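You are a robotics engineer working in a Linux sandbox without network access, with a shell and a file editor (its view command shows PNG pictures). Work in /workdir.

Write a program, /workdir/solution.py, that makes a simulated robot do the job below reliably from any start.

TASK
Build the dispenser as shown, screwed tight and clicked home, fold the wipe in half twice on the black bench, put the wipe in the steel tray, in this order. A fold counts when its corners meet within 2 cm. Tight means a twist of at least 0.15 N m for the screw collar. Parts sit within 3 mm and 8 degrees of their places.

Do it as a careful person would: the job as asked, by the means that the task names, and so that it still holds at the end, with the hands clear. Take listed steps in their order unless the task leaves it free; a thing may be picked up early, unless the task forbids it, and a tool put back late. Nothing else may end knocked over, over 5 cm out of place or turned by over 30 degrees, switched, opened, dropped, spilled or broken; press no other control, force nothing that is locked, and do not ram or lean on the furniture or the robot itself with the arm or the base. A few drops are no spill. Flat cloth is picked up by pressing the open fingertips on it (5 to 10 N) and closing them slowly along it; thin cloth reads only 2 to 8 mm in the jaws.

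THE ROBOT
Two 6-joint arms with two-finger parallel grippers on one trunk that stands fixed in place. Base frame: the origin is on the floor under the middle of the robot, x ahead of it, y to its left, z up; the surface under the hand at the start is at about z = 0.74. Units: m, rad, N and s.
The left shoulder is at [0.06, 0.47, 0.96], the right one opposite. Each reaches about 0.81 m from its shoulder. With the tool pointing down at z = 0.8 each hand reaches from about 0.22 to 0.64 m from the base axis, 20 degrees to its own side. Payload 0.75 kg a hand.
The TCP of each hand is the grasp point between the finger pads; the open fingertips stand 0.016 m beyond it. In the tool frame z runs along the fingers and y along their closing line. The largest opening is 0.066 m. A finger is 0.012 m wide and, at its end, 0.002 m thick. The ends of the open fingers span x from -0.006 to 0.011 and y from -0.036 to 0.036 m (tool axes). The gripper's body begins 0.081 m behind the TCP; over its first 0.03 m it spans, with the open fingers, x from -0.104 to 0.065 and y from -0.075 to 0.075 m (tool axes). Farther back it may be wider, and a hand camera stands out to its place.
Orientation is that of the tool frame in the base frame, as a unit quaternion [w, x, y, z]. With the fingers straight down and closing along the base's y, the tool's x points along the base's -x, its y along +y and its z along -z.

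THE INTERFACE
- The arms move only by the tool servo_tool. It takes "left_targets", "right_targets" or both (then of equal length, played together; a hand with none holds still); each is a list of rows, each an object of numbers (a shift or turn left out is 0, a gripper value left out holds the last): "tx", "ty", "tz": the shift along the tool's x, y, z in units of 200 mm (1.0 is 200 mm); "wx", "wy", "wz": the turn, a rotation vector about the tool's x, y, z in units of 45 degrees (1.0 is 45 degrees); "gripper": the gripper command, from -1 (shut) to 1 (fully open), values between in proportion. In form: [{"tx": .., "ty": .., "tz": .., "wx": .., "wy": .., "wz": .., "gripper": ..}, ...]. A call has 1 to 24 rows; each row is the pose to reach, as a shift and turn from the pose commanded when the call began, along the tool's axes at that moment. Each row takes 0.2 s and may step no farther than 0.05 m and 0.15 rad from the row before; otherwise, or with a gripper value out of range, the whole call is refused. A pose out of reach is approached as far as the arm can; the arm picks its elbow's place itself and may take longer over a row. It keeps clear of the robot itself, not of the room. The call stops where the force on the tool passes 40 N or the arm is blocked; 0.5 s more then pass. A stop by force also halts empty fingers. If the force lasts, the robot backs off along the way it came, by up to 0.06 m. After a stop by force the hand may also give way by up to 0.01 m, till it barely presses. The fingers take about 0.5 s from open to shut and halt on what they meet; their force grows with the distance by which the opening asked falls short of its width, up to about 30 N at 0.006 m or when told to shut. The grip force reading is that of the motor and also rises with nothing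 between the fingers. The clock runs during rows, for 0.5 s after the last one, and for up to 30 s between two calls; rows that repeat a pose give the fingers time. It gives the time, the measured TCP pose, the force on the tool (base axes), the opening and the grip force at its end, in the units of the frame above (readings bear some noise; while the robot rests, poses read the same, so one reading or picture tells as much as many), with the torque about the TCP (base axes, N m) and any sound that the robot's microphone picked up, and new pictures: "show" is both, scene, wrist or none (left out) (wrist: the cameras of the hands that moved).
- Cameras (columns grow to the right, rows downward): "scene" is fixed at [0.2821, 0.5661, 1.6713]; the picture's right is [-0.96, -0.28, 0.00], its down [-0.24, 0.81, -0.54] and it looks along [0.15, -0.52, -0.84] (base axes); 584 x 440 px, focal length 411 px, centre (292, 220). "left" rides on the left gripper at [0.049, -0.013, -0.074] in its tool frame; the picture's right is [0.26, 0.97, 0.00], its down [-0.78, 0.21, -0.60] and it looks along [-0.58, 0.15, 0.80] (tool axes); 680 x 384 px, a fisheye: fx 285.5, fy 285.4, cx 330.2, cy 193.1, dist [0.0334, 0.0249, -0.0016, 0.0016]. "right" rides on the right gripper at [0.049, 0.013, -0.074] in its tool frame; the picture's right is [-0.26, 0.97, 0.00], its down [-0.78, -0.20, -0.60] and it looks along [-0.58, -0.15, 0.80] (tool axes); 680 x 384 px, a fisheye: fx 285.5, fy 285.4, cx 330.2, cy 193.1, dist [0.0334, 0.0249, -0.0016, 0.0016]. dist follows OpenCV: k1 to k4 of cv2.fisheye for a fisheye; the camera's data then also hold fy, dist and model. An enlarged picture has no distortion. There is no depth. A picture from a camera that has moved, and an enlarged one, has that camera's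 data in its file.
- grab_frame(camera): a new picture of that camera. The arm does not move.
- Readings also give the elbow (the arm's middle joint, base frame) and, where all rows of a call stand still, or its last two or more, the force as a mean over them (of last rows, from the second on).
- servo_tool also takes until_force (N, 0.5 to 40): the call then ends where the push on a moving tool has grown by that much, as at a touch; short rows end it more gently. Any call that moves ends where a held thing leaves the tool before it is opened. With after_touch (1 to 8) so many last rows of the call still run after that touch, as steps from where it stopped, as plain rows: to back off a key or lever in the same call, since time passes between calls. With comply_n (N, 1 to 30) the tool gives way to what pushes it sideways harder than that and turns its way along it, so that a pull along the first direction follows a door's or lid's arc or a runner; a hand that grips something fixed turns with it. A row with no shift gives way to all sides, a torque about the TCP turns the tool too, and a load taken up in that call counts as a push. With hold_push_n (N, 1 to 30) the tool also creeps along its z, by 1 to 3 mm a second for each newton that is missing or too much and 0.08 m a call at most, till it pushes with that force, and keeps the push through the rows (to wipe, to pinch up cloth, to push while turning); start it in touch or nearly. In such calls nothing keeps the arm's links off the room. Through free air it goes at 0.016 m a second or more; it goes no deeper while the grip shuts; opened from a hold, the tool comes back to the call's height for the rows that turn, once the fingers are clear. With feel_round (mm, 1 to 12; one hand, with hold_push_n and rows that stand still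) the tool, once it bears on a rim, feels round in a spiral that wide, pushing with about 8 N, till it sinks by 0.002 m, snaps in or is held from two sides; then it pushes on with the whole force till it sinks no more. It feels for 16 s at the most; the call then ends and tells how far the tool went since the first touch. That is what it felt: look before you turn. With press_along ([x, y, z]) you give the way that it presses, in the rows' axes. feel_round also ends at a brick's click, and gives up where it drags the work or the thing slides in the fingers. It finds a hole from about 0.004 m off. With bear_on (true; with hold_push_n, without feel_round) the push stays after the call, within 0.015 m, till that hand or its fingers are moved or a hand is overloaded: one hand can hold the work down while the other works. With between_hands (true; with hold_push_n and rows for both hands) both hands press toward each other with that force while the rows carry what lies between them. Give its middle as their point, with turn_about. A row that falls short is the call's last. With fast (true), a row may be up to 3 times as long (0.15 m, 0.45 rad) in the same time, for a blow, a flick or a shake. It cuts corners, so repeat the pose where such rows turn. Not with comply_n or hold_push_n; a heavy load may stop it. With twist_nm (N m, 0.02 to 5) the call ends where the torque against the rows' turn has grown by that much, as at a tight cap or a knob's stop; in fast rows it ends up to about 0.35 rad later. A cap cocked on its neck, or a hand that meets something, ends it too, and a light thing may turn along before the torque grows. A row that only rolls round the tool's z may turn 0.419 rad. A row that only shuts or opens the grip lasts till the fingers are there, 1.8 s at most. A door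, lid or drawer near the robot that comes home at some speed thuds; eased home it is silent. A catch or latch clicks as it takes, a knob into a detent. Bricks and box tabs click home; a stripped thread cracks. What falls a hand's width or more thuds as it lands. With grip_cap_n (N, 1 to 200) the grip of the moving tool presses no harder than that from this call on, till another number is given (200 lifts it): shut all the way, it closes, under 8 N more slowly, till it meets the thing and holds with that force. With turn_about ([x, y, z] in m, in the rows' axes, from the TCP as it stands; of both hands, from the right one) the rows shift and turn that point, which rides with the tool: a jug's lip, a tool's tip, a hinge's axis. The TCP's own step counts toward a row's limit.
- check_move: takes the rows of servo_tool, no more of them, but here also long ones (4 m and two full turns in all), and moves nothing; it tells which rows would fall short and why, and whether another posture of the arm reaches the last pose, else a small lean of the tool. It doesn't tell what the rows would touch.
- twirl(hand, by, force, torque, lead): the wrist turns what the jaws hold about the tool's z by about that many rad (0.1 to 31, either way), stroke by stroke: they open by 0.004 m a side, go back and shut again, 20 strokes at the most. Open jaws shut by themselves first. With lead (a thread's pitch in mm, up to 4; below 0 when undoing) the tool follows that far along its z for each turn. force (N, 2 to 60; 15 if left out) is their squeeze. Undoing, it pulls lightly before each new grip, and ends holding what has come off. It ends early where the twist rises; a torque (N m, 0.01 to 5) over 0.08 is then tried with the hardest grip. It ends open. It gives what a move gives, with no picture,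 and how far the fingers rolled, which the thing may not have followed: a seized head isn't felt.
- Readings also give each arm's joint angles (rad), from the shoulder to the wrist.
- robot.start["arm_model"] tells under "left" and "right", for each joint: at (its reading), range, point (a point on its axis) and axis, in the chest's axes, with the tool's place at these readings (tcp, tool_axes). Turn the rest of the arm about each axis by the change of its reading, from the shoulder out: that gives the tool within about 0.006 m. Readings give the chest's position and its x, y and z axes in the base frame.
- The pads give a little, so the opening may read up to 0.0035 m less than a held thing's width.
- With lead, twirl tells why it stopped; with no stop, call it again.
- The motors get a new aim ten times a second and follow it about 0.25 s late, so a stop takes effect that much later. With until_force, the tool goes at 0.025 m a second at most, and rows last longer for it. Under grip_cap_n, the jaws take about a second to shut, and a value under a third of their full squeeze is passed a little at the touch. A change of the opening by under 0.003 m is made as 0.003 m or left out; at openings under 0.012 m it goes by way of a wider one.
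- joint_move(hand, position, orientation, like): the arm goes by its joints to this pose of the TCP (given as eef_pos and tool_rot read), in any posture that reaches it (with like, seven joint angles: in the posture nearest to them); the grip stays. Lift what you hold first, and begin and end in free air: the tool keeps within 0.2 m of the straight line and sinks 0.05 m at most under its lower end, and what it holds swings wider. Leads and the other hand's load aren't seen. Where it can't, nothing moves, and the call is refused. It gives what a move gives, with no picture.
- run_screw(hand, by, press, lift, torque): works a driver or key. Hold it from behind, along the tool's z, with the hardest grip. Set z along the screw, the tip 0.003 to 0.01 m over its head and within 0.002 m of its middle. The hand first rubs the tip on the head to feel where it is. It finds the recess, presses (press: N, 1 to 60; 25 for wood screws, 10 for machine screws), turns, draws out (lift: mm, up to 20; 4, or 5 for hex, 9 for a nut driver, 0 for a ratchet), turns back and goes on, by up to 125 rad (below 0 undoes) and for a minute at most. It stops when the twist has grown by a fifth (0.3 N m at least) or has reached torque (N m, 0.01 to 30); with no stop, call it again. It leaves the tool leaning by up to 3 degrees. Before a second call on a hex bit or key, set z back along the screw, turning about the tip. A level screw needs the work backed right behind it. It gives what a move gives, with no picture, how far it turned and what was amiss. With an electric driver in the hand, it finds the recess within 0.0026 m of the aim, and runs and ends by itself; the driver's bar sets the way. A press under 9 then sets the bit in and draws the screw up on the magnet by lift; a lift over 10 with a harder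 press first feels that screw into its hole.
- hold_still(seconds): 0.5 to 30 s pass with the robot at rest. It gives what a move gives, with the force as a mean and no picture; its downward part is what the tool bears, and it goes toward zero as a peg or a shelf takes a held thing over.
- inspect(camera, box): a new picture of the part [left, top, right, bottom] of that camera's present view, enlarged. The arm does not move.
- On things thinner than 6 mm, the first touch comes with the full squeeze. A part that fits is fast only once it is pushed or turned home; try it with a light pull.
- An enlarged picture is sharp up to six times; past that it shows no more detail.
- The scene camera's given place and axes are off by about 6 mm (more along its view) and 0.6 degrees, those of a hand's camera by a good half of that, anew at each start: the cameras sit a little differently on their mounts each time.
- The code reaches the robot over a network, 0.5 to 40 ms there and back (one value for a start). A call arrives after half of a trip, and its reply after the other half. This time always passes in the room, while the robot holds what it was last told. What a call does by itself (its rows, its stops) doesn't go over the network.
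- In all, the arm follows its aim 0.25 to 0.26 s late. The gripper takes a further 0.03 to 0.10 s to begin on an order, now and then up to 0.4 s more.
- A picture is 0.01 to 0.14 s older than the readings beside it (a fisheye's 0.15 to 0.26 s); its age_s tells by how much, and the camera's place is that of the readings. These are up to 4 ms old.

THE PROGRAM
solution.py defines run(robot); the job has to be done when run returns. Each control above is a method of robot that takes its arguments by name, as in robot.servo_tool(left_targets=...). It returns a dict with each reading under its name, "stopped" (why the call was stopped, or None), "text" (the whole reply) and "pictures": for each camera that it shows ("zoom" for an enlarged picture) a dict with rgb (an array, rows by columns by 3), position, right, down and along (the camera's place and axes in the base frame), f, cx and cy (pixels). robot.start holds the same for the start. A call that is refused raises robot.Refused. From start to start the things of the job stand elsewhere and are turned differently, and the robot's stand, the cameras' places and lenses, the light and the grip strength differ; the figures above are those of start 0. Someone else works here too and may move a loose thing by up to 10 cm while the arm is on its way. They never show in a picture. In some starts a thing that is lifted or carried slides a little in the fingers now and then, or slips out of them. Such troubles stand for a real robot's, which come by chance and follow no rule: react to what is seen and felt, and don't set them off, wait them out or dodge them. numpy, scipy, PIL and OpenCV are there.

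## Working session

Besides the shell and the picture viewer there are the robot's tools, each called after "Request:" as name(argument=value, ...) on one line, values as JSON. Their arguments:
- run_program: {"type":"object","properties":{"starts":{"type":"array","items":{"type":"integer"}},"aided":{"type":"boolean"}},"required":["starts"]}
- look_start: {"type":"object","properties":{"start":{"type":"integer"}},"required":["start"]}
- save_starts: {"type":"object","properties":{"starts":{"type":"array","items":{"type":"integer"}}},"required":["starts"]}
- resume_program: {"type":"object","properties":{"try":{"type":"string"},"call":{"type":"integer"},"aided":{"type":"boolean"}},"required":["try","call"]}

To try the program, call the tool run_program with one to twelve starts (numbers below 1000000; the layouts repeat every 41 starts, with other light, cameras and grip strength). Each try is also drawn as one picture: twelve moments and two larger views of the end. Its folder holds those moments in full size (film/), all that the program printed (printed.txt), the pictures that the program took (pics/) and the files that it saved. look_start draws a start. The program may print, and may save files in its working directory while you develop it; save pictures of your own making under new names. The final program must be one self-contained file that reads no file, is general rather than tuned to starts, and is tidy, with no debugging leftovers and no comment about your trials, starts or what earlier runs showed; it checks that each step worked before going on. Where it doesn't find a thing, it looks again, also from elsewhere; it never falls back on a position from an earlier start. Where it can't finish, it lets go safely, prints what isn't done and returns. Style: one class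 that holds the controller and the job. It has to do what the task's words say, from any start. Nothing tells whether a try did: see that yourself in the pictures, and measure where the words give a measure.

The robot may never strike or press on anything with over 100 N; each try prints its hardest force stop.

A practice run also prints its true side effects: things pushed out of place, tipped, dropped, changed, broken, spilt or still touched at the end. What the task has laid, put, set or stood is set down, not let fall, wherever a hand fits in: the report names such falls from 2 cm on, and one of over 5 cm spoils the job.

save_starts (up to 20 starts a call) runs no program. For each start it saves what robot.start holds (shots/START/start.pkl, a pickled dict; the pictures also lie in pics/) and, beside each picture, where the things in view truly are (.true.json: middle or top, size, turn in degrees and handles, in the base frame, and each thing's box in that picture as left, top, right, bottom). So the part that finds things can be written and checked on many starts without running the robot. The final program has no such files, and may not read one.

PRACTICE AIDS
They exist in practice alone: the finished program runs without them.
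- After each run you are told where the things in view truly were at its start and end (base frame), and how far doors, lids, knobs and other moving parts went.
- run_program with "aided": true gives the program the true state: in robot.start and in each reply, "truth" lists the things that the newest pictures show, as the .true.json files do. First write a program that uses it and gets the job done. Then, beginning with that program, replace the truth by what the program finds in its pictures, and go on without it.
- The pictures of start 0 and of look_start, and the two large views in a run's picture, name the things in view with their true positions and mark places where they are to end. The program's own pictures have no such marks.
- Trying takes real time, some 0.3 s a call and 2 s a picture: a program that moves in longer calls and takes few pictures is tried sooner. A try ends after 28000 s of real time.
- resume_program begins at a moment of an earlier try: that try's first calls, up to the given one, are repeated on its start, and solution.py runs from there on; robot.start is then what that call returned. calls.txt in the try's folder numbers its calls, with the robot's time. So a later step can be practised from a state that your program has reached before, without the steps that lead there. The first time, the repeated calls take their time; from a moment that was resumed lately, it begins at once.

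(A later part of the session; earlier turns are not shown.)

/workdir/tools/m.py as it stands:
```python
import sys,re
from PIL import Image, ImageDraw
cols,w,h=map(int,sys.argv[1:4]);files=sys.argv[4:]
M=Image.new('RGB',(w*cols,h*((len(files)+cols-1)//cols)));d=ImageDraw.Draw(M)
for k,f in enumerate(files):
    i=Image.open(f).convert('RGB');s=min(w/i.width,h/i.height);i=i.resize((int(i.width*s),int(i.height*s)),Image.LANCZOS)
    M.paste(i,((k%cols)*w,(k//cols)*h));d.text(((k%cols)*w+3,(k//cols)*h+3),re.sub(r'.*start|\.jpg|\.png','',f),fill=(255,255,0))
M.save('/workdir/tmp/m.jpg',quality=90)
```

View /workdir/runs/037_start42/film.png

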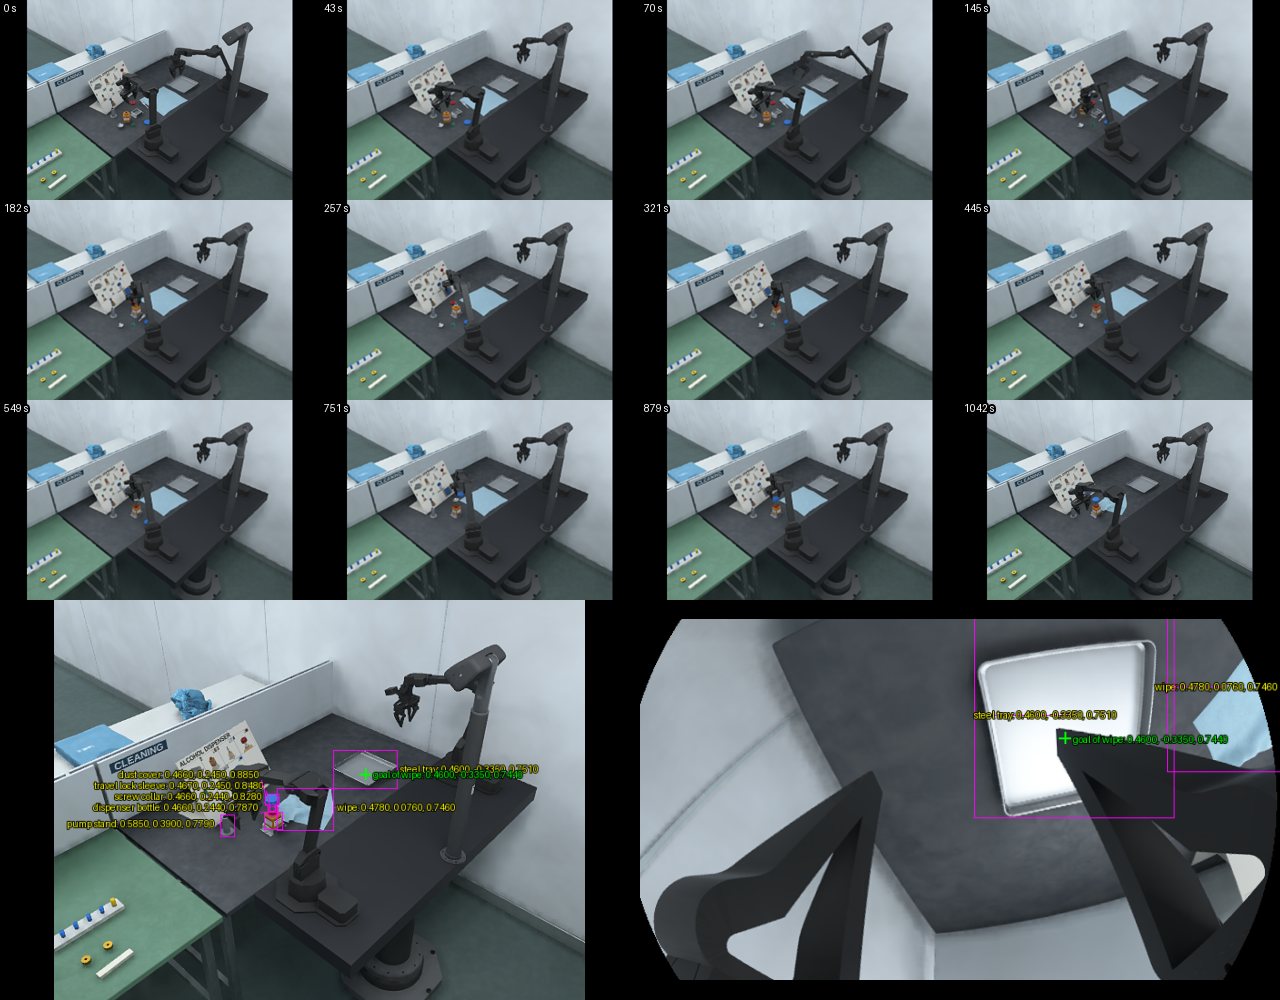

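```bash
cd /workdir && sed -n 183,341p runs/037_start42/log.txt | grep -v settle | cut -d' ' -f3- | cut -c1-170 | head -90; for s in 41 42 44 46 49 50 52 53 55 57 58 60; do echo $s $(grep -o "TRUTH [a-z]* caught" runs/037_start$s/log.txt | cut -d' ' -f2 | uniq -c); done
```

```text
plan cover 0.8912 0.0000 [-0.696  0.423  2.151  0.093  0.578  0.264] [-0.542  0.475  1.459  0.093  1.218  0.288]
sight cover sup 1.00 n 144 [  0.   -0.1  -0.4   0.3  -0.1 -21.5] at [0.326 0.262 0.747]
lower 0.0120 [ 0.1 -0.1 11.4] 2.3000
lower 0 [-0.5  0.4 -0.7] 2.9000
gripped 0.0532 [-0.2  0.  -0.7  1.6  2.4 -4.1]
sight dish sup 0.90 n 465 [  0.   -0.   -0.1   1.   -1.8 -23.9] at [0.469 0.239 0.878]
held cover sup 0.99 n 124 [  1.3   0.2  -5.7 -10.3 -10.5 -26.7] at [0.467 0.188 0.897]
entered -0.4199 [-0.3 -0.1  0. ] [1.4 0.1 0. ] 4.6000
TRUTH cover caught bottle [0.466 0.244 0.787] 1 179.0000 (pump [ 0.  1. 28.] 1 -95.0000) (cover [  1.   1. 105.] 0 -152.0000) #12
sight dish sup 0.90 n 429 [ 0.3 -0.1 -0.1  1.7 -1.7 -7.3] at [0.47  0.239 0.878]
held cover sup 0.99 n 124 [ -0.   -0.1  -0.9 -29.6  12.8  39.9] at [0.468 0.189 0.905]
entered -0.5898 [-0.5 -0.3  0. ] [ 1.5 -0.8  0. ] 2.1000
TRUTH cover caught bottle [0.466 0.244 0.787] 0 179.0000 (pump [ 0.  1. 27.] 0 -95.0000) (cover [  1.   0. 105.] 1 -135.0000) #13
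sight dish sup 0.89 n 463 [ -0.3   0.1  -0.1   0.1  -1.6 -15.3] at [0.469 0.239 0.878]
held cover sup 0.98 n 123 [ 0.   0.  -0.2  3.3  0.8 30.6] at [0.469 0.189 0.907]
entered -0.6695 [-0.1 -0.6  0. ] [ 1.8 -1.4  0. ] 2.6000
TRUTH cover caught bottle [0.466 0.244 0.787] 1 179.0000 (pump [ 0.  1. 28.] 1 -95.0000) (cover [  1.   0. 105.] 1 -148.0000) #14
sight dish sup 0.90 n 464 [ 0.1 -0.2 -0.1  0.5 -1.2 11.2] at [0.469 0.239 0.878]
held cover sup 1.00 n 124 [ 0.   0.1  0.1  4.7  9.8 16.4] at [0.467 0.188 0.907]
entered 4.6959 [0.  0.4 0. ] [ 0.8 -0.3  0. ] 1.8000
held cover sup 0.98 n 123 [  0.   -0.1   0.3 -61.  -59.  -39.6] at [0.469 0.239 0.886]
TRUTH cover caught bottle [0.466 0.244 0.787] 0 180.0000 (pump [ 0.  1. 27.] 0 -94.0000) (cover [  0.   1. 100.] 4 -145.0000) #15
sight dish sup 0.89 n 409 [ 0.3 -0.2 -0.   1.6 -1.  13.3] at [0.47  0.239 0.878]
held cover sup 0.53 n 117 [ -0.4  -0.6  -1.6  62.  146.1   3.2] at [0.469 0.188 0.904] #16
  !! servo_tool heard: thud | stopped in row 3 (left hand): the held thing left the tool; the commanded pose is now the measured one
TRUTH slipped [0.475 0.22  0.923] {'name': 'dust cover', 'centre': [0.355, 0.065, 0.748], 'size': [0.054, 0.054, 0.015], 'yaw': 180.0, 'tilt': 0, 'foot_top_z': [0.741, 0.
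MISHAP the cover slipped out of the fingers
anchor [-0.3  2.7  0.6  1.9  5.6 -0.5]
locate cover 0.7500 False
locate cover 2.0808 [0.357 0.061 0.74 ]
plan cover 0.7165 0.0000 [-0.97   0.813  1.35   0.093  0.988 -0.253] [-0.538  0.475  1.459  0.093  1.218 -0.232]
sight cover sup 0.96 n 144 [-0.1 -0.2 -0.   0.5  0.2  8.4] at [0.357 0.06  0.747]
lower 0.0120 [-0.3 -0.3 11.2] 3.1000
lower 0 [-0.6 -0.8 -0.2] 3.3000
gripped 0.0532 [-0.2 -1.6 -0.5 -5.6 -0.1  3.4]
sight dish sup 0.24 n 330 [ -5.6  -8.9  -0.5  -0.6  -0.3 -13. ] at [0.464 0.23  0.877] #18
held cover sup 1.00 n 128 [  1.4   0.7   0.2   6.8  12.5 -29. ] at [0.47  0.188 0.909]
entered -4.4951 [-0.2  0.2  0. ] [ 0.4 -2.5  0. ] 5.4000
TRUTH cover caught bottle [0.466 0.251 0.79 ] 10 180.0000 (pump [ 0.  5. 27.] 10 -94.0000) (cover [  1. -10. 106.] 1 -150.0000) #19
sight dish sup 0.23 n 405 [-3.  -6.5 -1.3 -0.9 -0.4 31.4] at [0.467 0.232 0.876] #20
held cover sup 1.00 n 127 [ 0.   0.   0.1 -2.8 14.2  0.1] at [0.506 0.203 0.903]
entered -3.7449 [-0.5  0.5  0. ] [ 0.6 -4.3  0. ] 7.5000
TRUTH cover caught bottle [0.466 0.249 0.79 ] 9 180.0000 (pump [ 0.  5. 27.] 9 -94.0000) (cover [  1.  -9. 105.] 0 -143.0000) #21
sight dish sup 0.91 n 371 [ -0.1   1.2   0.    1.4  -0.7 -20.1] at [0.47  0.24  0.878]
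held cover sup 0.99 n 127 [-0.  -0.  -0.1 10.6  6.1  3.3] at [0.468 0.19  0.908]
entered -0.3726 [-0.4 -0.4  0. ] [ 0.6 -0.7  0. ] 3.6000
TRUTH cover caught bottle [0.466 0.245 0.787] 0 180.0000 (pump [ 0.  1. 27.] 0 -94.0000) (cover [  0.   0. 105.] 0 -156.0000) #22
sight dish sup 0.91 n 349 [ -0.   -0.3  -0.2   1.4  -0.7 -16.5] at [0.47  0.24  0.878]
held cover sup 0.99 n 122 [-0.  -0.1 -3.5 -5.2  4.3 -5. ] at [0.47  0.191 0.904]
entered 1.9730 [-0.1  0.2  0. ] [-0.7  0.3  0. ] 0.6000
TRUTH cover caught bottle [0.466 0.245 0.787] 0 -180.0000 (pump [ 0.  1. 27.] 0 -94.0000) (cover [-1.  1. 99.] 0 -152.0000) #23
sight dish sup 0.90 n 477 [-0.   0.5 -0.1  0.9 -1.6 13.6] at [0.469 0.24  0.878]
held cover sup 0.99 n 123 [ 0.2  0.  -3.  -2.3  6.8  7.8] at [0.505 0.204 0.903]
entered -0.2993 [ 0.1 -0.6  0. ] [-0.5 -0.4  0. ] 2.7000
TRUTH cover caught bottle [0.466 0.245 0.787] 0 -180.0000 (pump [ 0.  1. 27.] 0 -94.0000) (cover [ -1.   0. 104.] 1 -142.0000) #24
sight dish sup 0.90 n 354 [ 0.1 -0.4 -0.   1.4 -0.3 -6.5] at [0.47  0.24  0.878]
held cover sup 1.00 n 122 [ -0.   -0.   -0.2   0.5 -17.3 -11.9] at [0.468 0.191 0.907]
entered -0.3843 [ 0.2 -0.2  0. ] [ 1.1 -0.7  0. ] 4.0000
TRUTH cover caught bottle [0.466 0.245 0.787] 0 180.0000 (pump [ 0.  1. 27.] 0 -94.0000) (cover [  2.  -1. 105.] 0 -154.0000) #25
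sight dish sup 0.90 n 389 [ 0.1  0.2 -0.4  0.7 -0.6  1.7] at [0.47  0.24  0.877]
held cover sup 1.00 n 122 [-0.  -0.  -0.   0.6 -0.1 -0.2] at [0.469 0.19  0.908]
entered -0.7332 [-0.7 -0.   0. ] [-0.3  0.4  0. ] 1.9000
TRUTH cover caught bottle [0.466 0.245 0.787] 0 -180.0000 (pump [ 0.  0. 28.] 0 -94.0000) (cover [ -1.   2. 105.] 0 -154.0000) #26
sight dish sup 0.89 n 474 [-0.1 -0.1 -0.   0.4 -1.4  9.1] at [0.469 0.24  0.878]
held cover sup 1.00 n 122 [-0.   0.   0.1 -4.1  5.7  0. ] at [0.505 0.205 0.905]
entered -0.4991 [ 0.5 -0.4  0. ] [0.3 0.1 0. ] 2.7000
TRUTH cover caught bottle [0.466 0.245 0.787] 0 -180.0000 (pump [ 0.  0. 27.] 0 -94.0000) (cover [  0.  -1. 104.] 0 -143.0000) #27
sight dish sup 0.90 n 340 [ -0.   -0.1   0.    1.3  -0.3 -11.7] at [0.469 0.24  0.878]
held cover sup 1.00 n 122 [-0.  -0.  -0.1  2.8 -6.8 -0.8] at [0.467 0.191 0.905]
entered -0.4718 [-0.5 -0.1  0. ] [-0.4  0.1  0. ] 1.6000
TRUTH cover caught bottle [0.466 0.244 0.787] 0 180.0000 (pump [ 1.  1. 28.] 0 -94.0000) (cover [  1.   2. 105.] 0 -152.0000) #28
sight dish sup 0.92 n 413 [ 0.2 -0.6 -0.2  0.8 -0.6 -1.4] at [0.47  0.239 0.877]
held cover sup 0.99 n 121 [ 0.  -0.  -0.  -0.7 -4.7  2.9] at [0.469 0.187 0.907]
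entered 1.8344 [0.1 0.1 0. ] [ 2.5 -0.4  0. ] 3.7000
TRUTH cover caught bottle [0.466 0.244 0.787] 0 -180.0000 (pump [ 0.  1. 28.] 0 -94.0000) (cover [ 1.  1. 99.] 1 -155.0000) #29
sight dish sup 0.90 n 455 [ 0.1  0.3 -0.3 -0.2 -1.9 -3.1] at [0.47  0.239 0.877]
held cover sup 1.00 n 122 [-0.  -0.  -3.4 -4.5  2.2  2.5] at [0.505 0.205 0.901]
entered -0.5571 [0.2 0.2 0. ] [ 1.  -0.5  0. ] 2.6000
TRUTH cover caught bottle [0.466 0.244 0.787] 0 -180.0000 (pump [ 0.  1. 27.] 0 -94.0000) (cover [  1.  -1. 105.] 0 -143.0000) #30
sight dish sup 0.92 n 336 [ 0.  -0.3 -0.1  1.1 -0.2  5.4] at [0.47  0.239 0.878]
held cover sup 1.00 n 123 [-0.   0.  -0.   4.1 14.9 -6.1] at [0.468 0.19  0.908]
entered -0.2099 [-0.1 -0.2  0. ] [ 1.1 -0.9  0. ] 3.2000
TRUTH cover caught bottle [0.466 0.244 0.787] 0 -180.0000 (pump [ 0.  1. 28.] 0 -94.0000) (cover [  1.   1. 104.] 1 -150.0000) #31
sight dish sup 0.90 n 421 [ 0.1  0.1 -0.1  0.6 -1.2 -1.7] at [0.47  0.239 0.878]
held cover sup 1.00 n 122 [-0.1  0.   0.  10.  17.2 -8.3] at [0.471 0.188 0.904]
entered -0.5719 [-0.4  0.2  0. ] [0.6 0.2 0. ] 2.7000
TRUTH cover caught bottle [0.466 0.244 0.787] 0 180.0000 (pump [ 0.  1. 27.] 0 -94.0000) (cover [ -1.   0. 105.] 0 -157.0000) #32
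sight dish sup 0.93 n 322 [-0.1 -0.1  0.1  1.4  0.7 -9.3] at [0.47  0.239 0.878]
held cover sup 1.00 n 122 [-0.   0.   0.  -1.4  7.7 -9.6] at [0.468 0.189 0.908]
entered 0.7551 [-0.2 -0.3  0. ] [-0.2  0.7  0. ] -0.7000
41 7 dish 7 cover
42 2 sleeve 2 dish 18 cover
44 3 cover
46 3 cover
49 1 collar 6 sleeve 2 cover
50 6 cover
52 1 sleeve
53 4 collar 12 sleeve 2 cover
55 1 dish
57 1 dish 1 cover
58 3 cover
60 3 cover
```

```bash
cd /workdir && python tools/m.py 3 640 480 $(for s in 41 46 49 50 52 55 57 58 60; do ls runs/037_start$s/t*_smooth.jpg; done)
```

```text
(no output)
```

View /workdir/tmp/m.jpg

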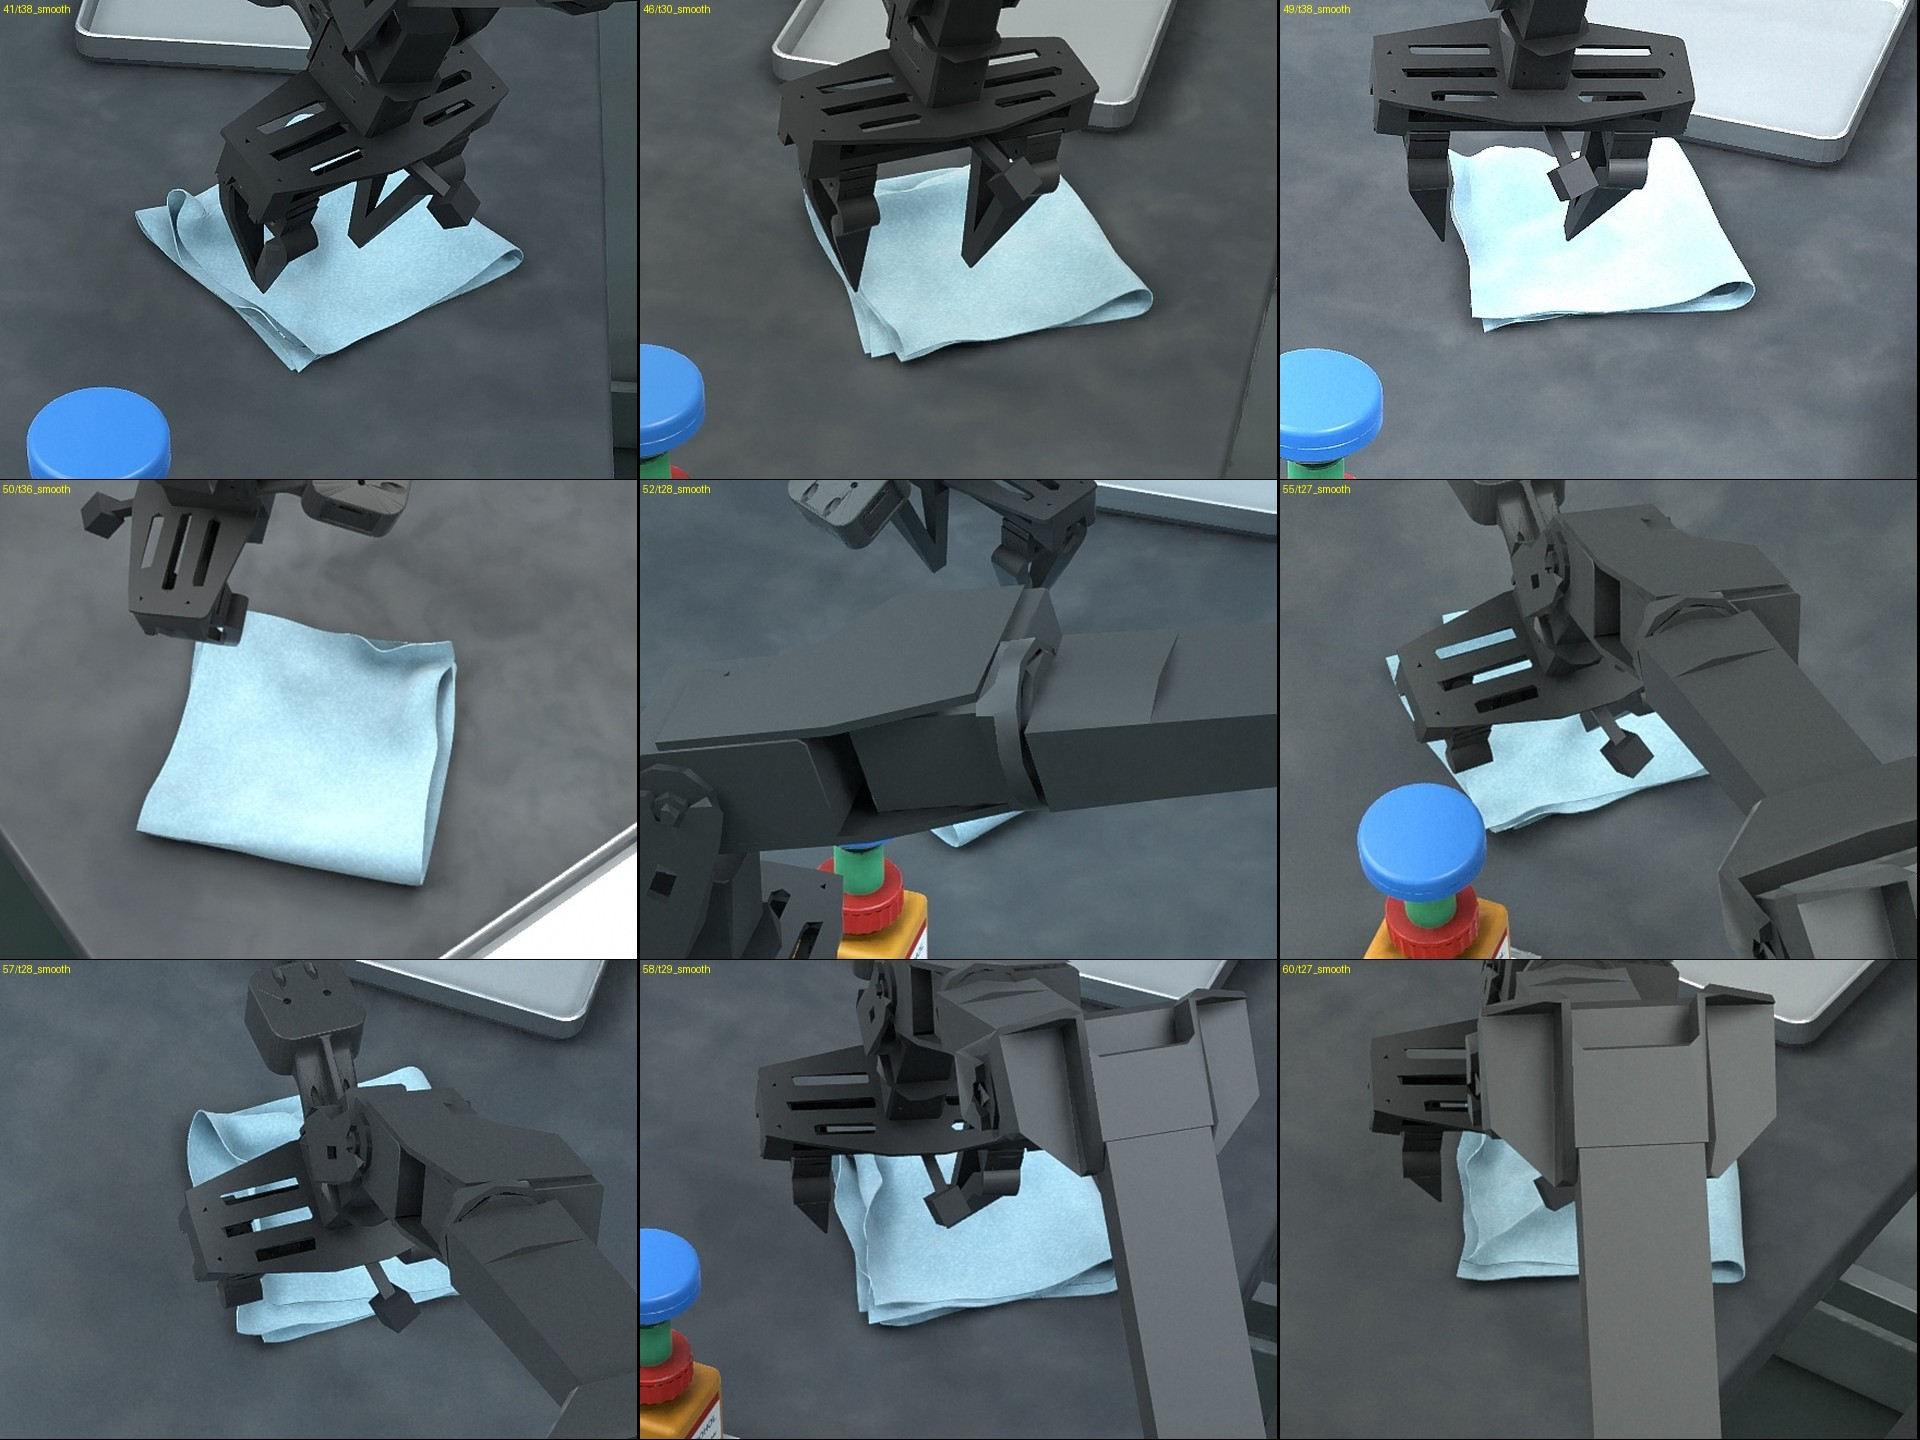

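```bash
cd /workdir && for s in 53 41 49 50; do echo == $s; sed -n '/PLAN 1/,/STACK 1 laid/p' runs/037_start$s/log.txt | grep -E "SEEN|stance |touch|WIDTHS|!!" | cut -d' ' -f3- | cut -c1-150; done; sed -n '/PLAN 1/,/STACK 1 laid/p' runs/037_start53/log.txt | grep stances | head -3| cut -d' ' -f3-;  sed -n '/PLAN 2/,/STACK 2 laid/p' runs/037_start55/log.txt | grep -E "stance|!!" | cut -d' ' -f3- | cut -c1-220; ls runs/037_start53 | grep jpg | tail -32 | tr '\n' ' '; python tools/m.py 4 480 400 runs/037_start55/t24_corner.jpg $(ls runs/037_start53/t*_corner.jpg | head -9) $(ls runs/037_start53/t*_down.jpg | head -1) $(ls runs/037_start53/t*_laid.jpg | head -1)
```

```text
== 53
SEEN 1 l (1 -1) truth (2 1 1) bare 538 blunt 1.8 #27
stance left [0.49  0.169 0.74 ] yaw -129.2230 lean -0.1000 cost 0.4811 seen [-0.8  1.1  0. ]
touch left [ 0.7 -0.8  0.9] [ 0.8 -0.8  0.8] roll 0.0022 [ 2.3 -1.6 10.2]
SEEN 1 r (-1 0) truth (1 1 1) bare 525 blunt 1.5 #28
stance right [ 0.521 -0.108  0.74 ] yaw 151.9196 lean -0.2940 cost 1.7845 seen [ 0.8 -0.2  0. ]
touch right [ 0.2 -0.5  1.4] [-1.4  0.3  1.1] roll 0.0054 [-0.1 -1.7  7.2]
WIDTHS 0.0009 0.0026
SEEN 1 l (3 23) truth (2 27 1) bare 550 blunt 2.0 #29
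stance left [0.488 0.145 0.74 ] yaw -129.2230 lean -0.0500 cost 0.6052 seen [ -1.2 -23.    0. ]
touch left [0.9 0.9 0.7] [0.5 1.1 0.7] roll 0.0013 [-6.8  6.7  7.7]
WIDTHS 0.0015
SEEN 1 l (-3 25) truth (-7 29 1) bare 550 blunt 2.1 #30
SEEN 1 r (58 -14) truth (87 -8 1) bare 528 blunt 14.0 #31
SEEN 1 l (-3 24) truth (-8 28 1) bare 548 blunt 2.3 #32
SEEN 1 r (56 -12) truth (88 -6 1) bare 587 blunt 17.4 #33
SEEN 1 l (-2 24) truth (-6 28 1) bare 554 blunt 2.7 #34
SEEN 1 r (57 -13) truth (88 -6 1) bare 576 blunt 17.7 #35
SEEN 1 l (5 23) truth (1 28 1) bare 551 blunt 2.1 #36
SEEN 1 r (64 -18) truth (69 -19 1) bare 256 blunt 3.6 #37
SEEN 1 l (-1 4) truth (-5 7 1) bare 554 blunt 2.1 #38
SEEN 1 r (0 2) truth (4 1 1) bare 562 blunt 4.1 #39
== 41
SEEN 1 l (0 -2) truth (2 -3 1) bare 527 blunt 0.8 #23
stance left [0.318 0.115 0.74 ] yaw -47.3870 lean -0.1000 cost 0.4316 seen [-0.3  2.5  0. ]
touch left [-0.5 -0.4  1.6] [-0.5 -0.3  1.6] roll -0.0019 [ 2.3 -3.8 10. ]
SEEN 1 r (0 0) truth (0 2 1) bare 525 blunt 0.9 #24
stance right [ 0.308 -0.162  0.74 ] yaw 42.5147 lean -0.1000 cost 0.4316 seen [-0.4  0.3  0. ]
touch right [ 0.7  0.4 -0.6] [ 1.2 -0.1 -1.6] roll -0.0053 [3.  3.  7.5]
WIDTHS 0.0022 0.0016
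SEEN 1 l (-2 14) truth (1 14 1) bare 528 blunt 1.4 #25
SEEN 1 r (7 -14) truth (3 -13 1) bare 533 blunt 1.6 #26
SEEN 1 l (-1 0) truth (3 -1 1) bare 526 blunt 0.7 #27
SEEN 1 r (-4 -1) truth (-4 1 1) bare 479 blunt 0.7 #28
== 49
SEEN 1 l (2 1) truth (0 1 1) bare 525 blunt 0.6 #18
stance left [0.227 0.145 0.74 ] yaw -27.4673 lean -0.4410 cost 1.7285 seen [ 1.9 -0.7  0. ]
touch left [ 1.  -1.9  0.2] [ 1.1 -1.5 -0.1] roll 0.0080 [-1.4 -1.3 12.7]
SEEN 1 r (0 1) truth (2 0 1) bare 521 blunt 1.3 #19
stance right [ 0.257 -0.127  0.74 ] yaw 39.5424 lean -0.2940 cost 1.0394 seen [0.3 0.9 0. ]
touch right [-1.2  1.  -0.8] [-0.9  0.4 -1.2] roll -0.0012 [ 2.1  4.2 10.3]
WIDTHS 0.0024 0.0021
SEEN 1 l (33 12) truth (64 25 1) bare 707 blunt 17.2 #20
SEEN 1 r (5 0) truth (5 3 1) bare 526 blunt 1.1 #21
SEEN 1 l (28 9) truth (59 20 1) bare 708 blunt 20.4 #22
SEEN 1 r (9 2) truth (9 4 1) bare 531 blunt 1.5 #23
SEEN 1 l (24 -1) truth (25 -2 1) bare 540 blunt 2.7 #24
SEEN 1 r (14 2) truth (14 5 1) bare 521 blunt 1.0 #25
SEEN 1 l (-3 1) truth (17 10 1) (0 0 1) bare 541 blunt 1.6 #26
SEEN 1 r (-1 1) truth (0 3 1) bare 523 blunt 1.1 #27
== 50
SEEN 1 l (0 -1) truth (0 1 1) bare 526 blunt 0.6 #17
stance left [0.317 0.196 0.74 ] yaw -50.6248 lean -0.1000 cost 0.4316 seen [-0.1  0.6  0. ]
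touch left [ 1.1 -1.8  1.9] [ 1.2 -1.7  1.8] roll -0.0004 [ 2.2 -2.6 12. ]
SEEN 1 r (1 2) truth (1 0 1) bare 525 blunt 0.9 #18
stance right [ 0.293 -0.079  0.74 ] yaw 39.4472 lean -0.1000 cost 0.4316 seen [1.  1.8 0. ]
touch right [1.2 0.9 1.1] [1.4 0.6 1.1] roll -0.0011 [ 0.8 -0.1  7.1]
WIDTHS 0.0022 0.0020
SEEN 1 l (32 15) truth (70 31 1) bare 708 blunt 15.3 #19
SEEN 1 r (12 -2) truth (13 -2 1) bare 527 blunt 0.7 #20
SEEN 1 l (18 11) truth (46 17 1) bare 696 blunt 14.2 #21
SEEN 1 r (11 -4) truth (12 -2 1) bare 528 blunt 0.7 #22
SEEN 1 l (19 3) truth (21 3 1) bare 537 blunt 2.0 #23
SEEN 1 r (9 -2) truth (10 -1 1) bare 528 blunt 1.6 #24
SEEN 1 l (-1 1) truth (10 14 14) (4 2 1) bare 536 blunt 2.2 #25
SEEN 1 r (-4 1) truth (-4 1 1) bare 508 blunt 1.6 #26
stances hang ((1 bend 61 14 yaw -136 -106 21)) ((0 bend 3 29 yaw 55 0 21))
stances land ((0 bend 0 15 yaw -134 0 21)) ((0 bend 3 23 yaw 56 -11 11))
stances return ((0 bend 6 9 yaw -146 -11 11) (-4 bend 11 4 yaw -143 -21 0)) ((0 bend 0 22 yaw 68 -11 11) (-4 bend 8 16 yaw 64 0 0))
stance left [ 0.396 -0.074  0.74 ] yaw -190.6664 lean 0.5880 cost 2.3219 seen [-1.1 -2.3  0. ]
stance right [ 0.464 -0.147  0.74 ] yaw 90.7928 lean 0.6500 cost 0.5056 seen [-11.8   1.1   0. ]
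  !! servo_tool stopped in row 9 (right hand): the held thing left the tool; the commanded pose is now the measured one
  !! servo_tool stopped in row 2 (left hand): the held thing left the tool; the commanded pose is now the measured one
stances haul ((0 bend 2 0 yaw -175 54 52)) ((0 bend 1 9 yaw 75 42 64))
stances return ((0 bend 2 0 yaw -175 54 52) (0 bend 6 9 yaw -170 85 41)) ((0 bend 7 3 yaw 75 31 53) (1 bend 28 0 yaw 60 20 64))
stances lay ((3 bend 52 32 yaw -139 54 52) (5 bend 29 70 yaw -55 -9 117) (7 bend 23 83 yaw -41 -30 96)) ((5 bend 67 38 yaw 24 -11 53) (9 bend 28 89 yaw -59 -54 74) (11 bend 33 100 yaw -59 -54 52))
t30_corner.jpg t31_corner.jpg t32_corner.jpg t33_corner.jpg t34_corner.jpg t35_corner.jpg t36_corner.jpg t37_corner.jpg t38_corner.jpg t39_corner.jpg t40_down.jpg t41_laid.jpg t42_wipe.jpg t43_found.jpg t44_slid.jpg t45_wipe.jpg t46_found.jpg t47_corner.jpg t48_corner.jpg t49_corner.jpg t50_down.jpg t51_laid.jpg t52_smooth.jpg t53_wipe.jpg t54_found.jpg t55_wipe.jpg t56_corner.jpg t57_down.jpg t58_laid.jpg t59_tray.jpg t60_end.jpg t61_cover_end.jpg 
```

View /workdir/tmp/m.jpg

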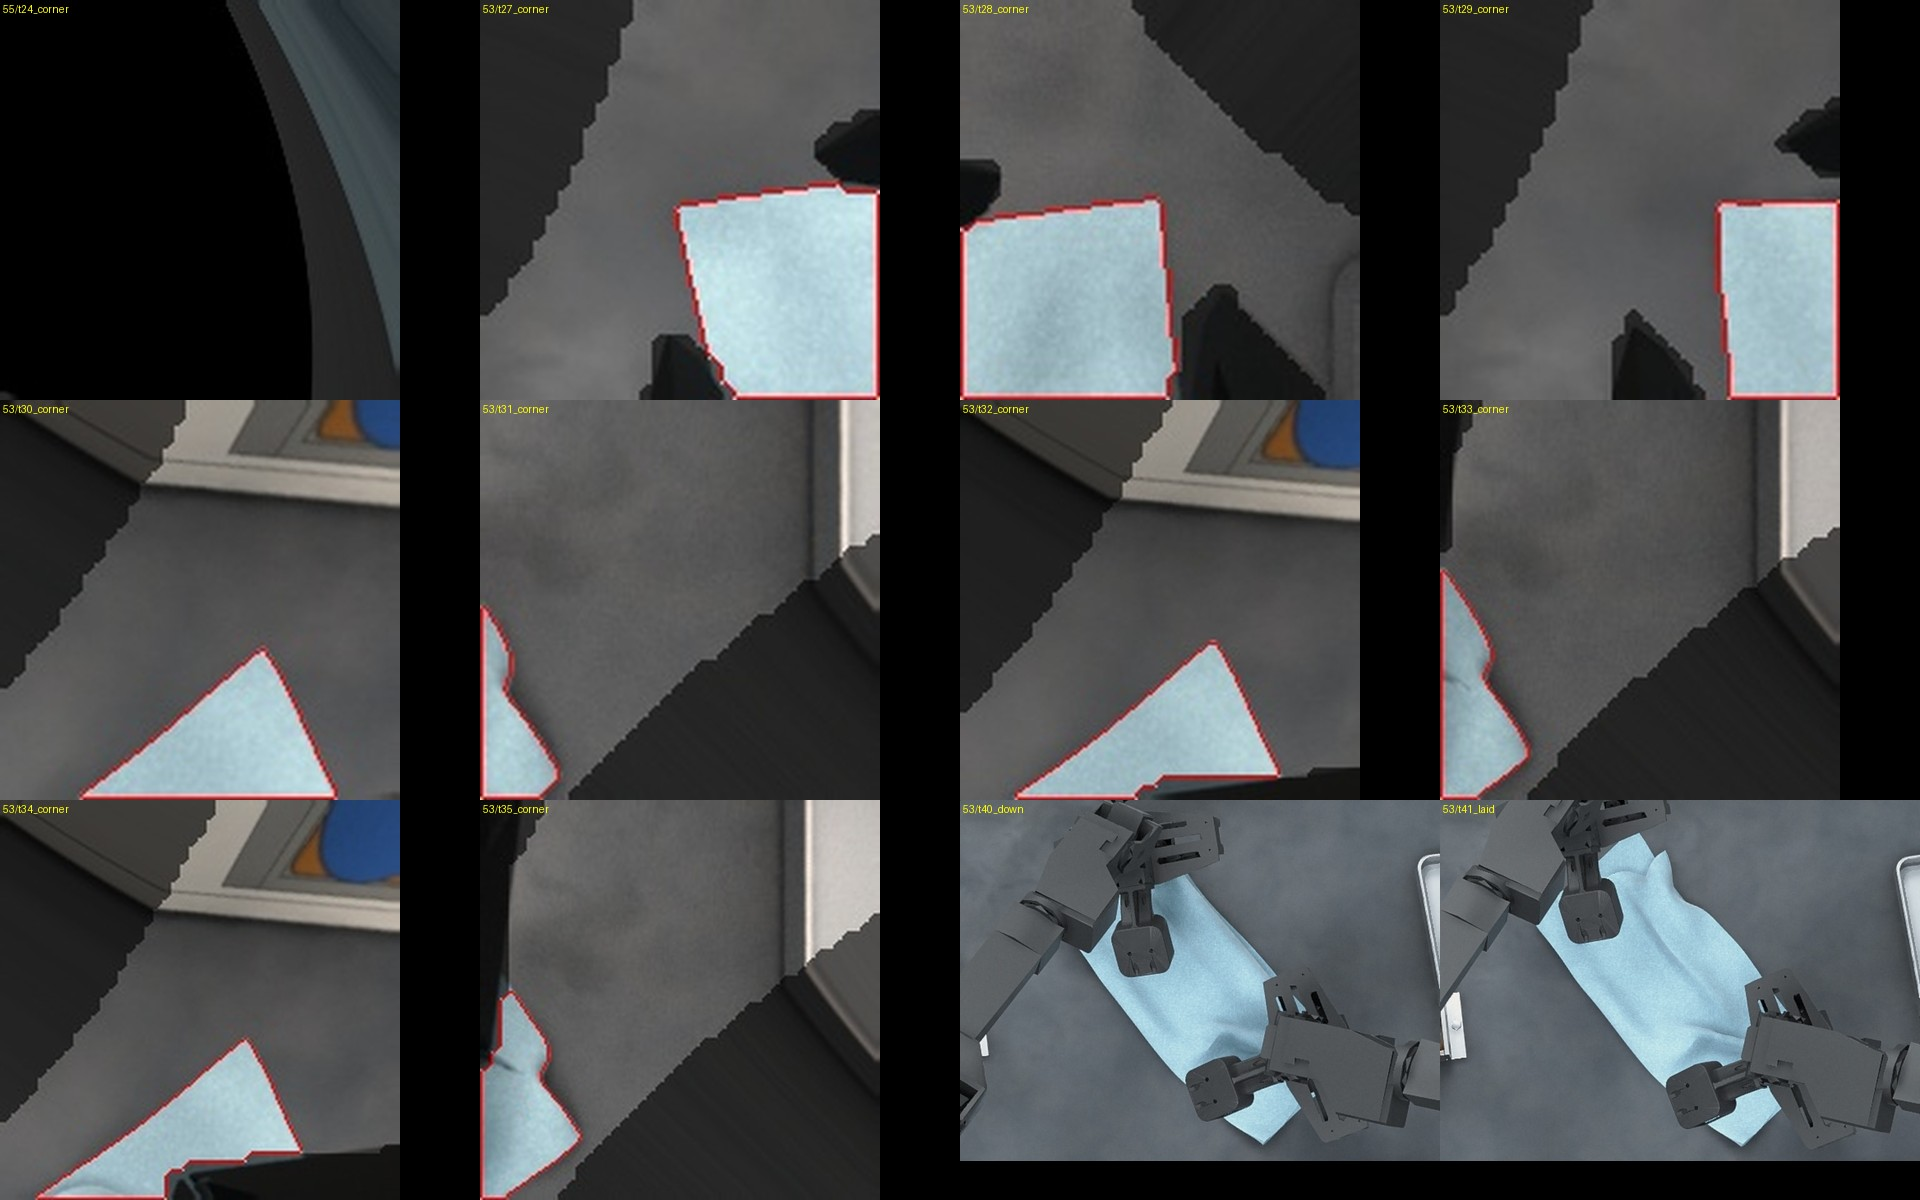

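```bash
cd /workdir && cat > tools/pool2.py <<'EOF'
import re,sys,glob,pickle,numpy as np
np.set_printoptions(precision=1,suppress=True,linewidth=220)
def tup(s):return [np.array(list(map(float,t.split()))) for t in re.findall(r'\(([-\d. ]+)\)',s)]
def load(run):
    out=[]
    for d in sorted(glob.glob(f'/workdir/runs/{run}_start*'),key=lambda d:int(d.split('start')[1])):
        L=open(d+'/log.txt').read().split('\n');ph=0;R={'id':run+'/'+d.split('start')[1],1:dict(p=[],seen=[],at=[],st={},w=[]),2:dict(p=[],seen=[],at=[],st={},w=[]),3:dict(p=[],seen=[],at=[],st={},w=[]),9:dict(p=[],seen=[],at=[],st={},w=[])}
        for l in L:
            w=l.split(' ',2)[-1]
            if w.startswith('PLAN'):ph=int(w.split()[1])
            if not ph:continue
            r=R[ph]
            if w.startswith('SEEN'):
                t=tup(w);n=int(w.split('#')[1]);r['seen'].append(dict(miss=t[0],truth=t[1:],n=n,blunt=float(w.split('blunt')[1].split()[0])))
            if w.startswith('stance '):
                s=r['seen'].pop();C=pickle.load(open(d+'/t%02d.pkl'%s['n'],'rb'))['corner'];b=C[:,0]+C[:,1]
                yaw=float(w.split('yaw')[1].split()[0]);rel=(yaw-np.degrees(np.arctan2(b[1],b[0]))+90)%360-90
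                flip=rel>90;sk=(rel-180*flip)*np.sign(np.linalg.det(C))
                r['p'].append(dict(arm=w.split()[1][0],skew=sk,flip=flip,lean=float(w.split('lean')[1].split()[0]),seen=s,C=C))
            if w.startswith('touch') and r['p'] and not r['at']:
                v=np.array(list(map(float,re.findall(r'\[([^\]]+)\]',w)[1].split())));r['p'][-1]['err']=v@r['p'][-1]['C'][:3,:3]
            if w.startswith('WIDTHS'):r['w'].append([float(x)*1000 for x in w.split()[1:]])
            if w.startswith('AT'):r['at'].append(tup(w))
            if w.startswith('STACK'):r['st'].setdefault(w.split()[2],[]).append(np.array(tup(w)))
        out.append(R)
    return out
if __name__=='__main__':
  for run in sys.argv[2:]:
    for R in load(run):
        r=R[int(sys.argv[1])]
        if not r['p'] or 'laid' not in r['st']:continue
        s=' '.join('%s%s sk%+3.0f ln%+.1f'%(p['arm'],'f' if p['flip'] else ' ',p['skew'],p['lean']) for p in r['p'][:2])+' w '+str(np.round(sum(r['w'],[]),1))
        if sys.argv[1]=='1':print('%-7s'%R['id'],s,'n',len(r['seen'])//2,*[x['truth'][0][:2] for x in r['seen'][:2] if x['truth']],'->',*[x[1] for x in r['st']['laid'][:2]])
        elif 'smooth' in r['st']:
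            S=r['st']['smooth'][0];tip=r['at'][0][0]
            print('%-7s'%R['id'],s,'B-tip',(S[0]-tip)[:2],'I-tip',(S[0]+S[2]-tip)[:2],'O-tip',(S[0]+S[3]-tip)[:2],'A',S[1][:2])
EOF
python tools/pool2.py 1 035 036 037; python tools/pool2.py 2 035 036 037
```

```text
Traceback (most recent call last):
  File "/workdir/tools/pool2.py", line 29, in <module>
    for R in load(run):
             ~~~~^^^^^
  File "/workdir/tools/pool2.py", line 10, in load
    if w.startswith('PLAN'):ph=int(w.split()[1])
                               ~~~^^^^^^^^^^^^^^
ValueError: invalid literal for int() with base 10: '22.2277'
Traceback (most recent call last):
  File "/workdir/tools/pool2.py", line 29, in <module>
    for R in load(run):
             ~~~~^^^^^
  File "/workdir/tools/pool2.py", line 10, in load
    if w.startswith('PLAN'):ph=int(w.split()[1])
                               ~~~^^^^^^^^^^^^^^
ValueError: invalid literal for int() with base 10: '22.2277'
```

```bash
cd /workdir && python tools/pool2.py 1 036 037; python tools/pool2.py 2 036 037
```

```text
036/0   l  sk +0 ln-0.1 r  sk -0 ln-0.1 w [1.8 1.8] n 2 [15.  2.] [-4. -1.] -> [4. 1. 1.] [5. 9. 2.]
036/1   l  sk -0 ln-0.1 r  sk +0 ln-0.1 w [1.8 1.8] n 2 [32.  4.] [12. -4.] -> [ 1. -2.  0.] [1. 9. 1.]
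036/2   l  sk +0 ln-0.1 r  sk +0 ln-0.1 w [2.2 2.1] n 2 [35.  9.] [22. -5.] -> [ 6.  8. 14.] [0. 0. 0.]
036/3   l  sk -0 ln-0.1 r  sk +0 ln-0.1 w [2.2 1.8] n 2 [30. -5.] [21.  6.] -> [-1.  6. 15.] [-1.  7.  2.]
036/8   l  sk-11 ln-0.5 r  sk-11 ln-0.2 w [2.5 1.2] n 6 [ 34. -33.] [-25.  40.] -> [-22.  34.   0.] [ 27. -22.   0.]
036/11  l  sk +0 ln+0.0 r  sk +0 ln-0.1 w [1.8 2. ] n 2 [22.  7.] [51.  2.] -> [-2.  7.  0.] [6. 6. 2.]
036/12  l  sk +0 ln-0.1 r  sk-11 ln-0.3 w [1.1 2.2] n 5 [-16.  40.] [ 55. -32.] -> [ 17. -12.   0.] [-47.  41.   0.]
036/13  l  sk +0 ln+0.2 r  sk -0 ln-0.1 w [1.9 1.5] n 2 [-5. 12.] [  6. -10.] -> [-2.  9. 16.] [4. 9. 3.]
036/14  l  sk +0 ln+0.1 r  sk -0 ln-0.1 w [2.1 1.8] n 2 [35. 68.] [ -5. -22.] -> [ 22. -23.  -4.] [-6. 40.  0.]
036/16  l  sk -0 ln-0.1 r  sk +0 ln-0.1 w [2. 2.] n 2 [6. 9.] [-10.  -7.] -> [ 4. -1.  0.] [ 4. 10.  3.]
036/19  l  sk +0 ln+0.0 r  sk -0 ln-0.1 w [1.9 2.2] n 2 [1. 6.] [-8. -6.] -> [0. 4. 1.] [4. 6. 3.]
036/47  l  sk +0 ln+0.5 rf sk -0 ln+0.1 w [1.9 2.1] n 2 [-26.  23.] [  1. -21.] -> [1. 0. 8.] [ 3. 15.  1.]
037/41  l  sk +0 ln-0.1 r  sk -0 ln-0.1 w [2.2 1.6] n 2 [ 1. 14.] [  3. -13.] -> [4. 4. 4.] [ 7. 11.  1.]
037/44  l  sk -0 ln-0.1 r  sk -0 ln-0.1 w [2.2 1.9] n 2 [-2. 15.] [  1. -14.] -> [-5. 11.  6.] [14.  7.  1.]
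037/46  l  sk +0 ln-0.1 r  sk +0 ln-0.1 w [1.8 1.6] n 2 [ 8. 16.] [  8. -16.] -> [3. 7. 1.] [13.  4.  1.]
037/49  l  sk-11 ln-0.4 r  sk-11 ln-0.3 w [2.4 2.1] n 4 [64. 25.] [5. 3.] -> [18.  3.  1.] [21. 17.  0.]
037/50  l  sk -0 ln-0.1 r  sk +0 ln-0.1 w [2.2 2. ] n 4 [70. 31.] [13. -2.] -> [-8.  5.  0.] [-3.  5.  0.]
037/52  l  sk -0 ln+0.1 r  sk -0 ln-0.1 w [1.9 2.1] n 2 [14.  9.] [29. -7.] -> [-1.  4.  0.] [2. 7. 1.]
037/53  l  sk +0 ln-0.1 r  sk-11 ln-0.3 w [0.9 2.6 1.5] n 5 [-7. 29.] [87. -8.] -> [ 1. 52. 10.] [-7.  6.  0.]
037/55  l  sk -0 ln+0.1 r  sk +0 ln-0.1 w [2.1 1.8] n 2 [9. 6.] [ 4. -5.] -> [-7.  0. 11.] [ 8. 11.  1.]
037/57  l  sk -0 ln-0.1 r  sk -0 ln-0.1 w [2.2 1.5] n 3 [66. 20.] [15.  2.] -> [-1.  4. 11.] [-21.  13.   0.]
037/58  l  sk -0 ln-0.1 r  sk -0 ln-0.1 w [2.1 1.5] n 2 [13.  5.] [12. -5.] -> [-3. 15. 13.] [2. 2. 1.]
037/60  l  sk -0 ln+0.0 r  sk +0 ln-0.1 w [2. 2.] n 2 [6. 9.] [-15.  -7.] -> [-3.  7.  5.] [4. 6. 1.]
036/0   l  sk +0 ln+0.6 r  sk+11 ln+0.6 w [4.  3.2] B-tip [-26. -25.] I-tip [-34. -27.] O-tip [-38. -26.] A [ 0. -2.]
036/1   r  sk -0 ln+0.7 l  sk-11 ln+0.5 w [1.4 2.4] B-tip [-21. -29.] I-tip [-14. -10.] O-tip [14.  2.] A [5. 5.]
036/2   l  sk -0 ln+0.6 r  sk +0 ln+0.8 w [2.4 2. ] B-tip [-29. -31.] I-tip [-53. -39.] O-tip [-49. -30.] A [  8. -21.]
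036/3   l  sk+11 ln+0.7 r  sk +0 ln+0.7 w [2.9 2.9] B-tip [-18. -31.] I-tip [-38. -33.] O-tip [-29. -27.] A [ 0. -9.]
036/11  r  sk-11 ln+0.6 l  sk -0 ln+0.6 w [1.4 2.2] B-tip [-10. -37.] I-tip [-24. -10.] O-tip [-21. -12.] A [ 3. 15.]
036/13  l  sk+11 ln+0.7 r  sk -0 ln+0.6 w [2.6 2.2] B-tip [-14. -31.] I-tip [-31. -45.] O-tip [-30. -47.] A [ 0. -6.]
036/14  lf sk+11 ln+0.3 r  sk +0 ln+0.7 w [1.8 2.4] B-tip [-36. -34.] I-tip [65. 87.] O-tip [-32. -13.] A [-25.  53.]
036/16  l  sk -0 ln+0.6 r  sk +0 ln+0.8 w [2.7 2. ] B-tip [-25. -34.] I-tip [-52. -51.] O-tip [-52. -43.] A [-3. -4.]
036/19  l  sk +0 ln+0.6 r  sk -0 ln+0.8 w [2.6 1.9] B-tip [-31. -29.] I-tip [-54. -30.] O-tip [-59. -20.] A [ -1. -14.]
036/47  r  sk-11 ln+0.7 lf sk +0 ln+0.5 w [1.5 2.2] B-tip [-11. -43.] I-tip [-33.  -7.] O-tip [108.  94.] A [15.  6.]
037/41  l  sk+11 ln+0.5 r  sk +0 ln+0.7 w [2.5 1.9] B-tip [-38. -29.] I-tip [-36. -20.] O-tip [-28. -36.] A [ 1. -3.]
037/44  l  sk -0 ln+0.6 r  sk +0 ln+0.6 w [1.9 1.6 2.2] B-tip [-45.   6.] I-tip [-27. -27.] O-tip [-15. -35.] A [ 6. -7.]
037/46  l  sk +0 ln+0.6 r  sk -0 ln+0.7 w [2.2 1.6 3.2] B-tip [-34. -15.] I-tip [-22. -34.] O-tip [-20. -32.] A [ 1. -6.]
037/49  l  sk -0 ln+0.6 r  sk +0 ln+0.8 w [3.  1.5 3.6] B-tip [-24. -18.] I-tip [-32. -20.] O-tip [-32. -27.] A [ -2. -10.]
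037/50  l  sk +0 ln+0.6 r  sk -0 ln+0.6 w [3.2 2.5] B-tip [-18. -21.] I-tip [-24. -28.] O-tip [-20. -28.] A [ -1. -14.]
037/52  r  sk -0 ln+0.7 l  sk-11 ln+0.5 w [2.2 2.1] B-tip [-36. -36.] I-tip [-52. -33.] O-tip [-35. -25.] A [ 10. -10.]
037/53  r  sk +0 ln+0.6 l  sk -0 ln+0.6 w [2.  7.9] B-tip [-24.  -7.] I-tip [-38. -38.] O-tip [79. 90.] A [41. -6.]
037/55  lf sk+11 ln+0.6 r  sk -0 ln+0.7 w [2.4 2.1] B-tip [-18. -26.] I-tip [-37. -37.] O-tip [-41. -31.] A [-6. -4.]
037/57  l  sk+11 ln+0.6 r  sk +0 ln+0.7 w [2.2 2.2] B-tip [-35.  -3.] I-tip [-46. -19.] O-tip [-27.  -2.] A [  2. -23.]
037/58  l  sk +0 ln+0.6 r  sk -0 ln+0.8 w [3.  3.4] B-tip [-31. -21.] I-tip [-27. -35.] O-tip [-24. -31.] A [  9. -17.]
037/60  l  sk +0 ln+0.6 r  sk -0 ln+0.6 w [2.4 2. ] B-tip [-25. -21.] I-tip [-40. -32.] O-tip [-37. -27.] A [ 1. -7.]
```

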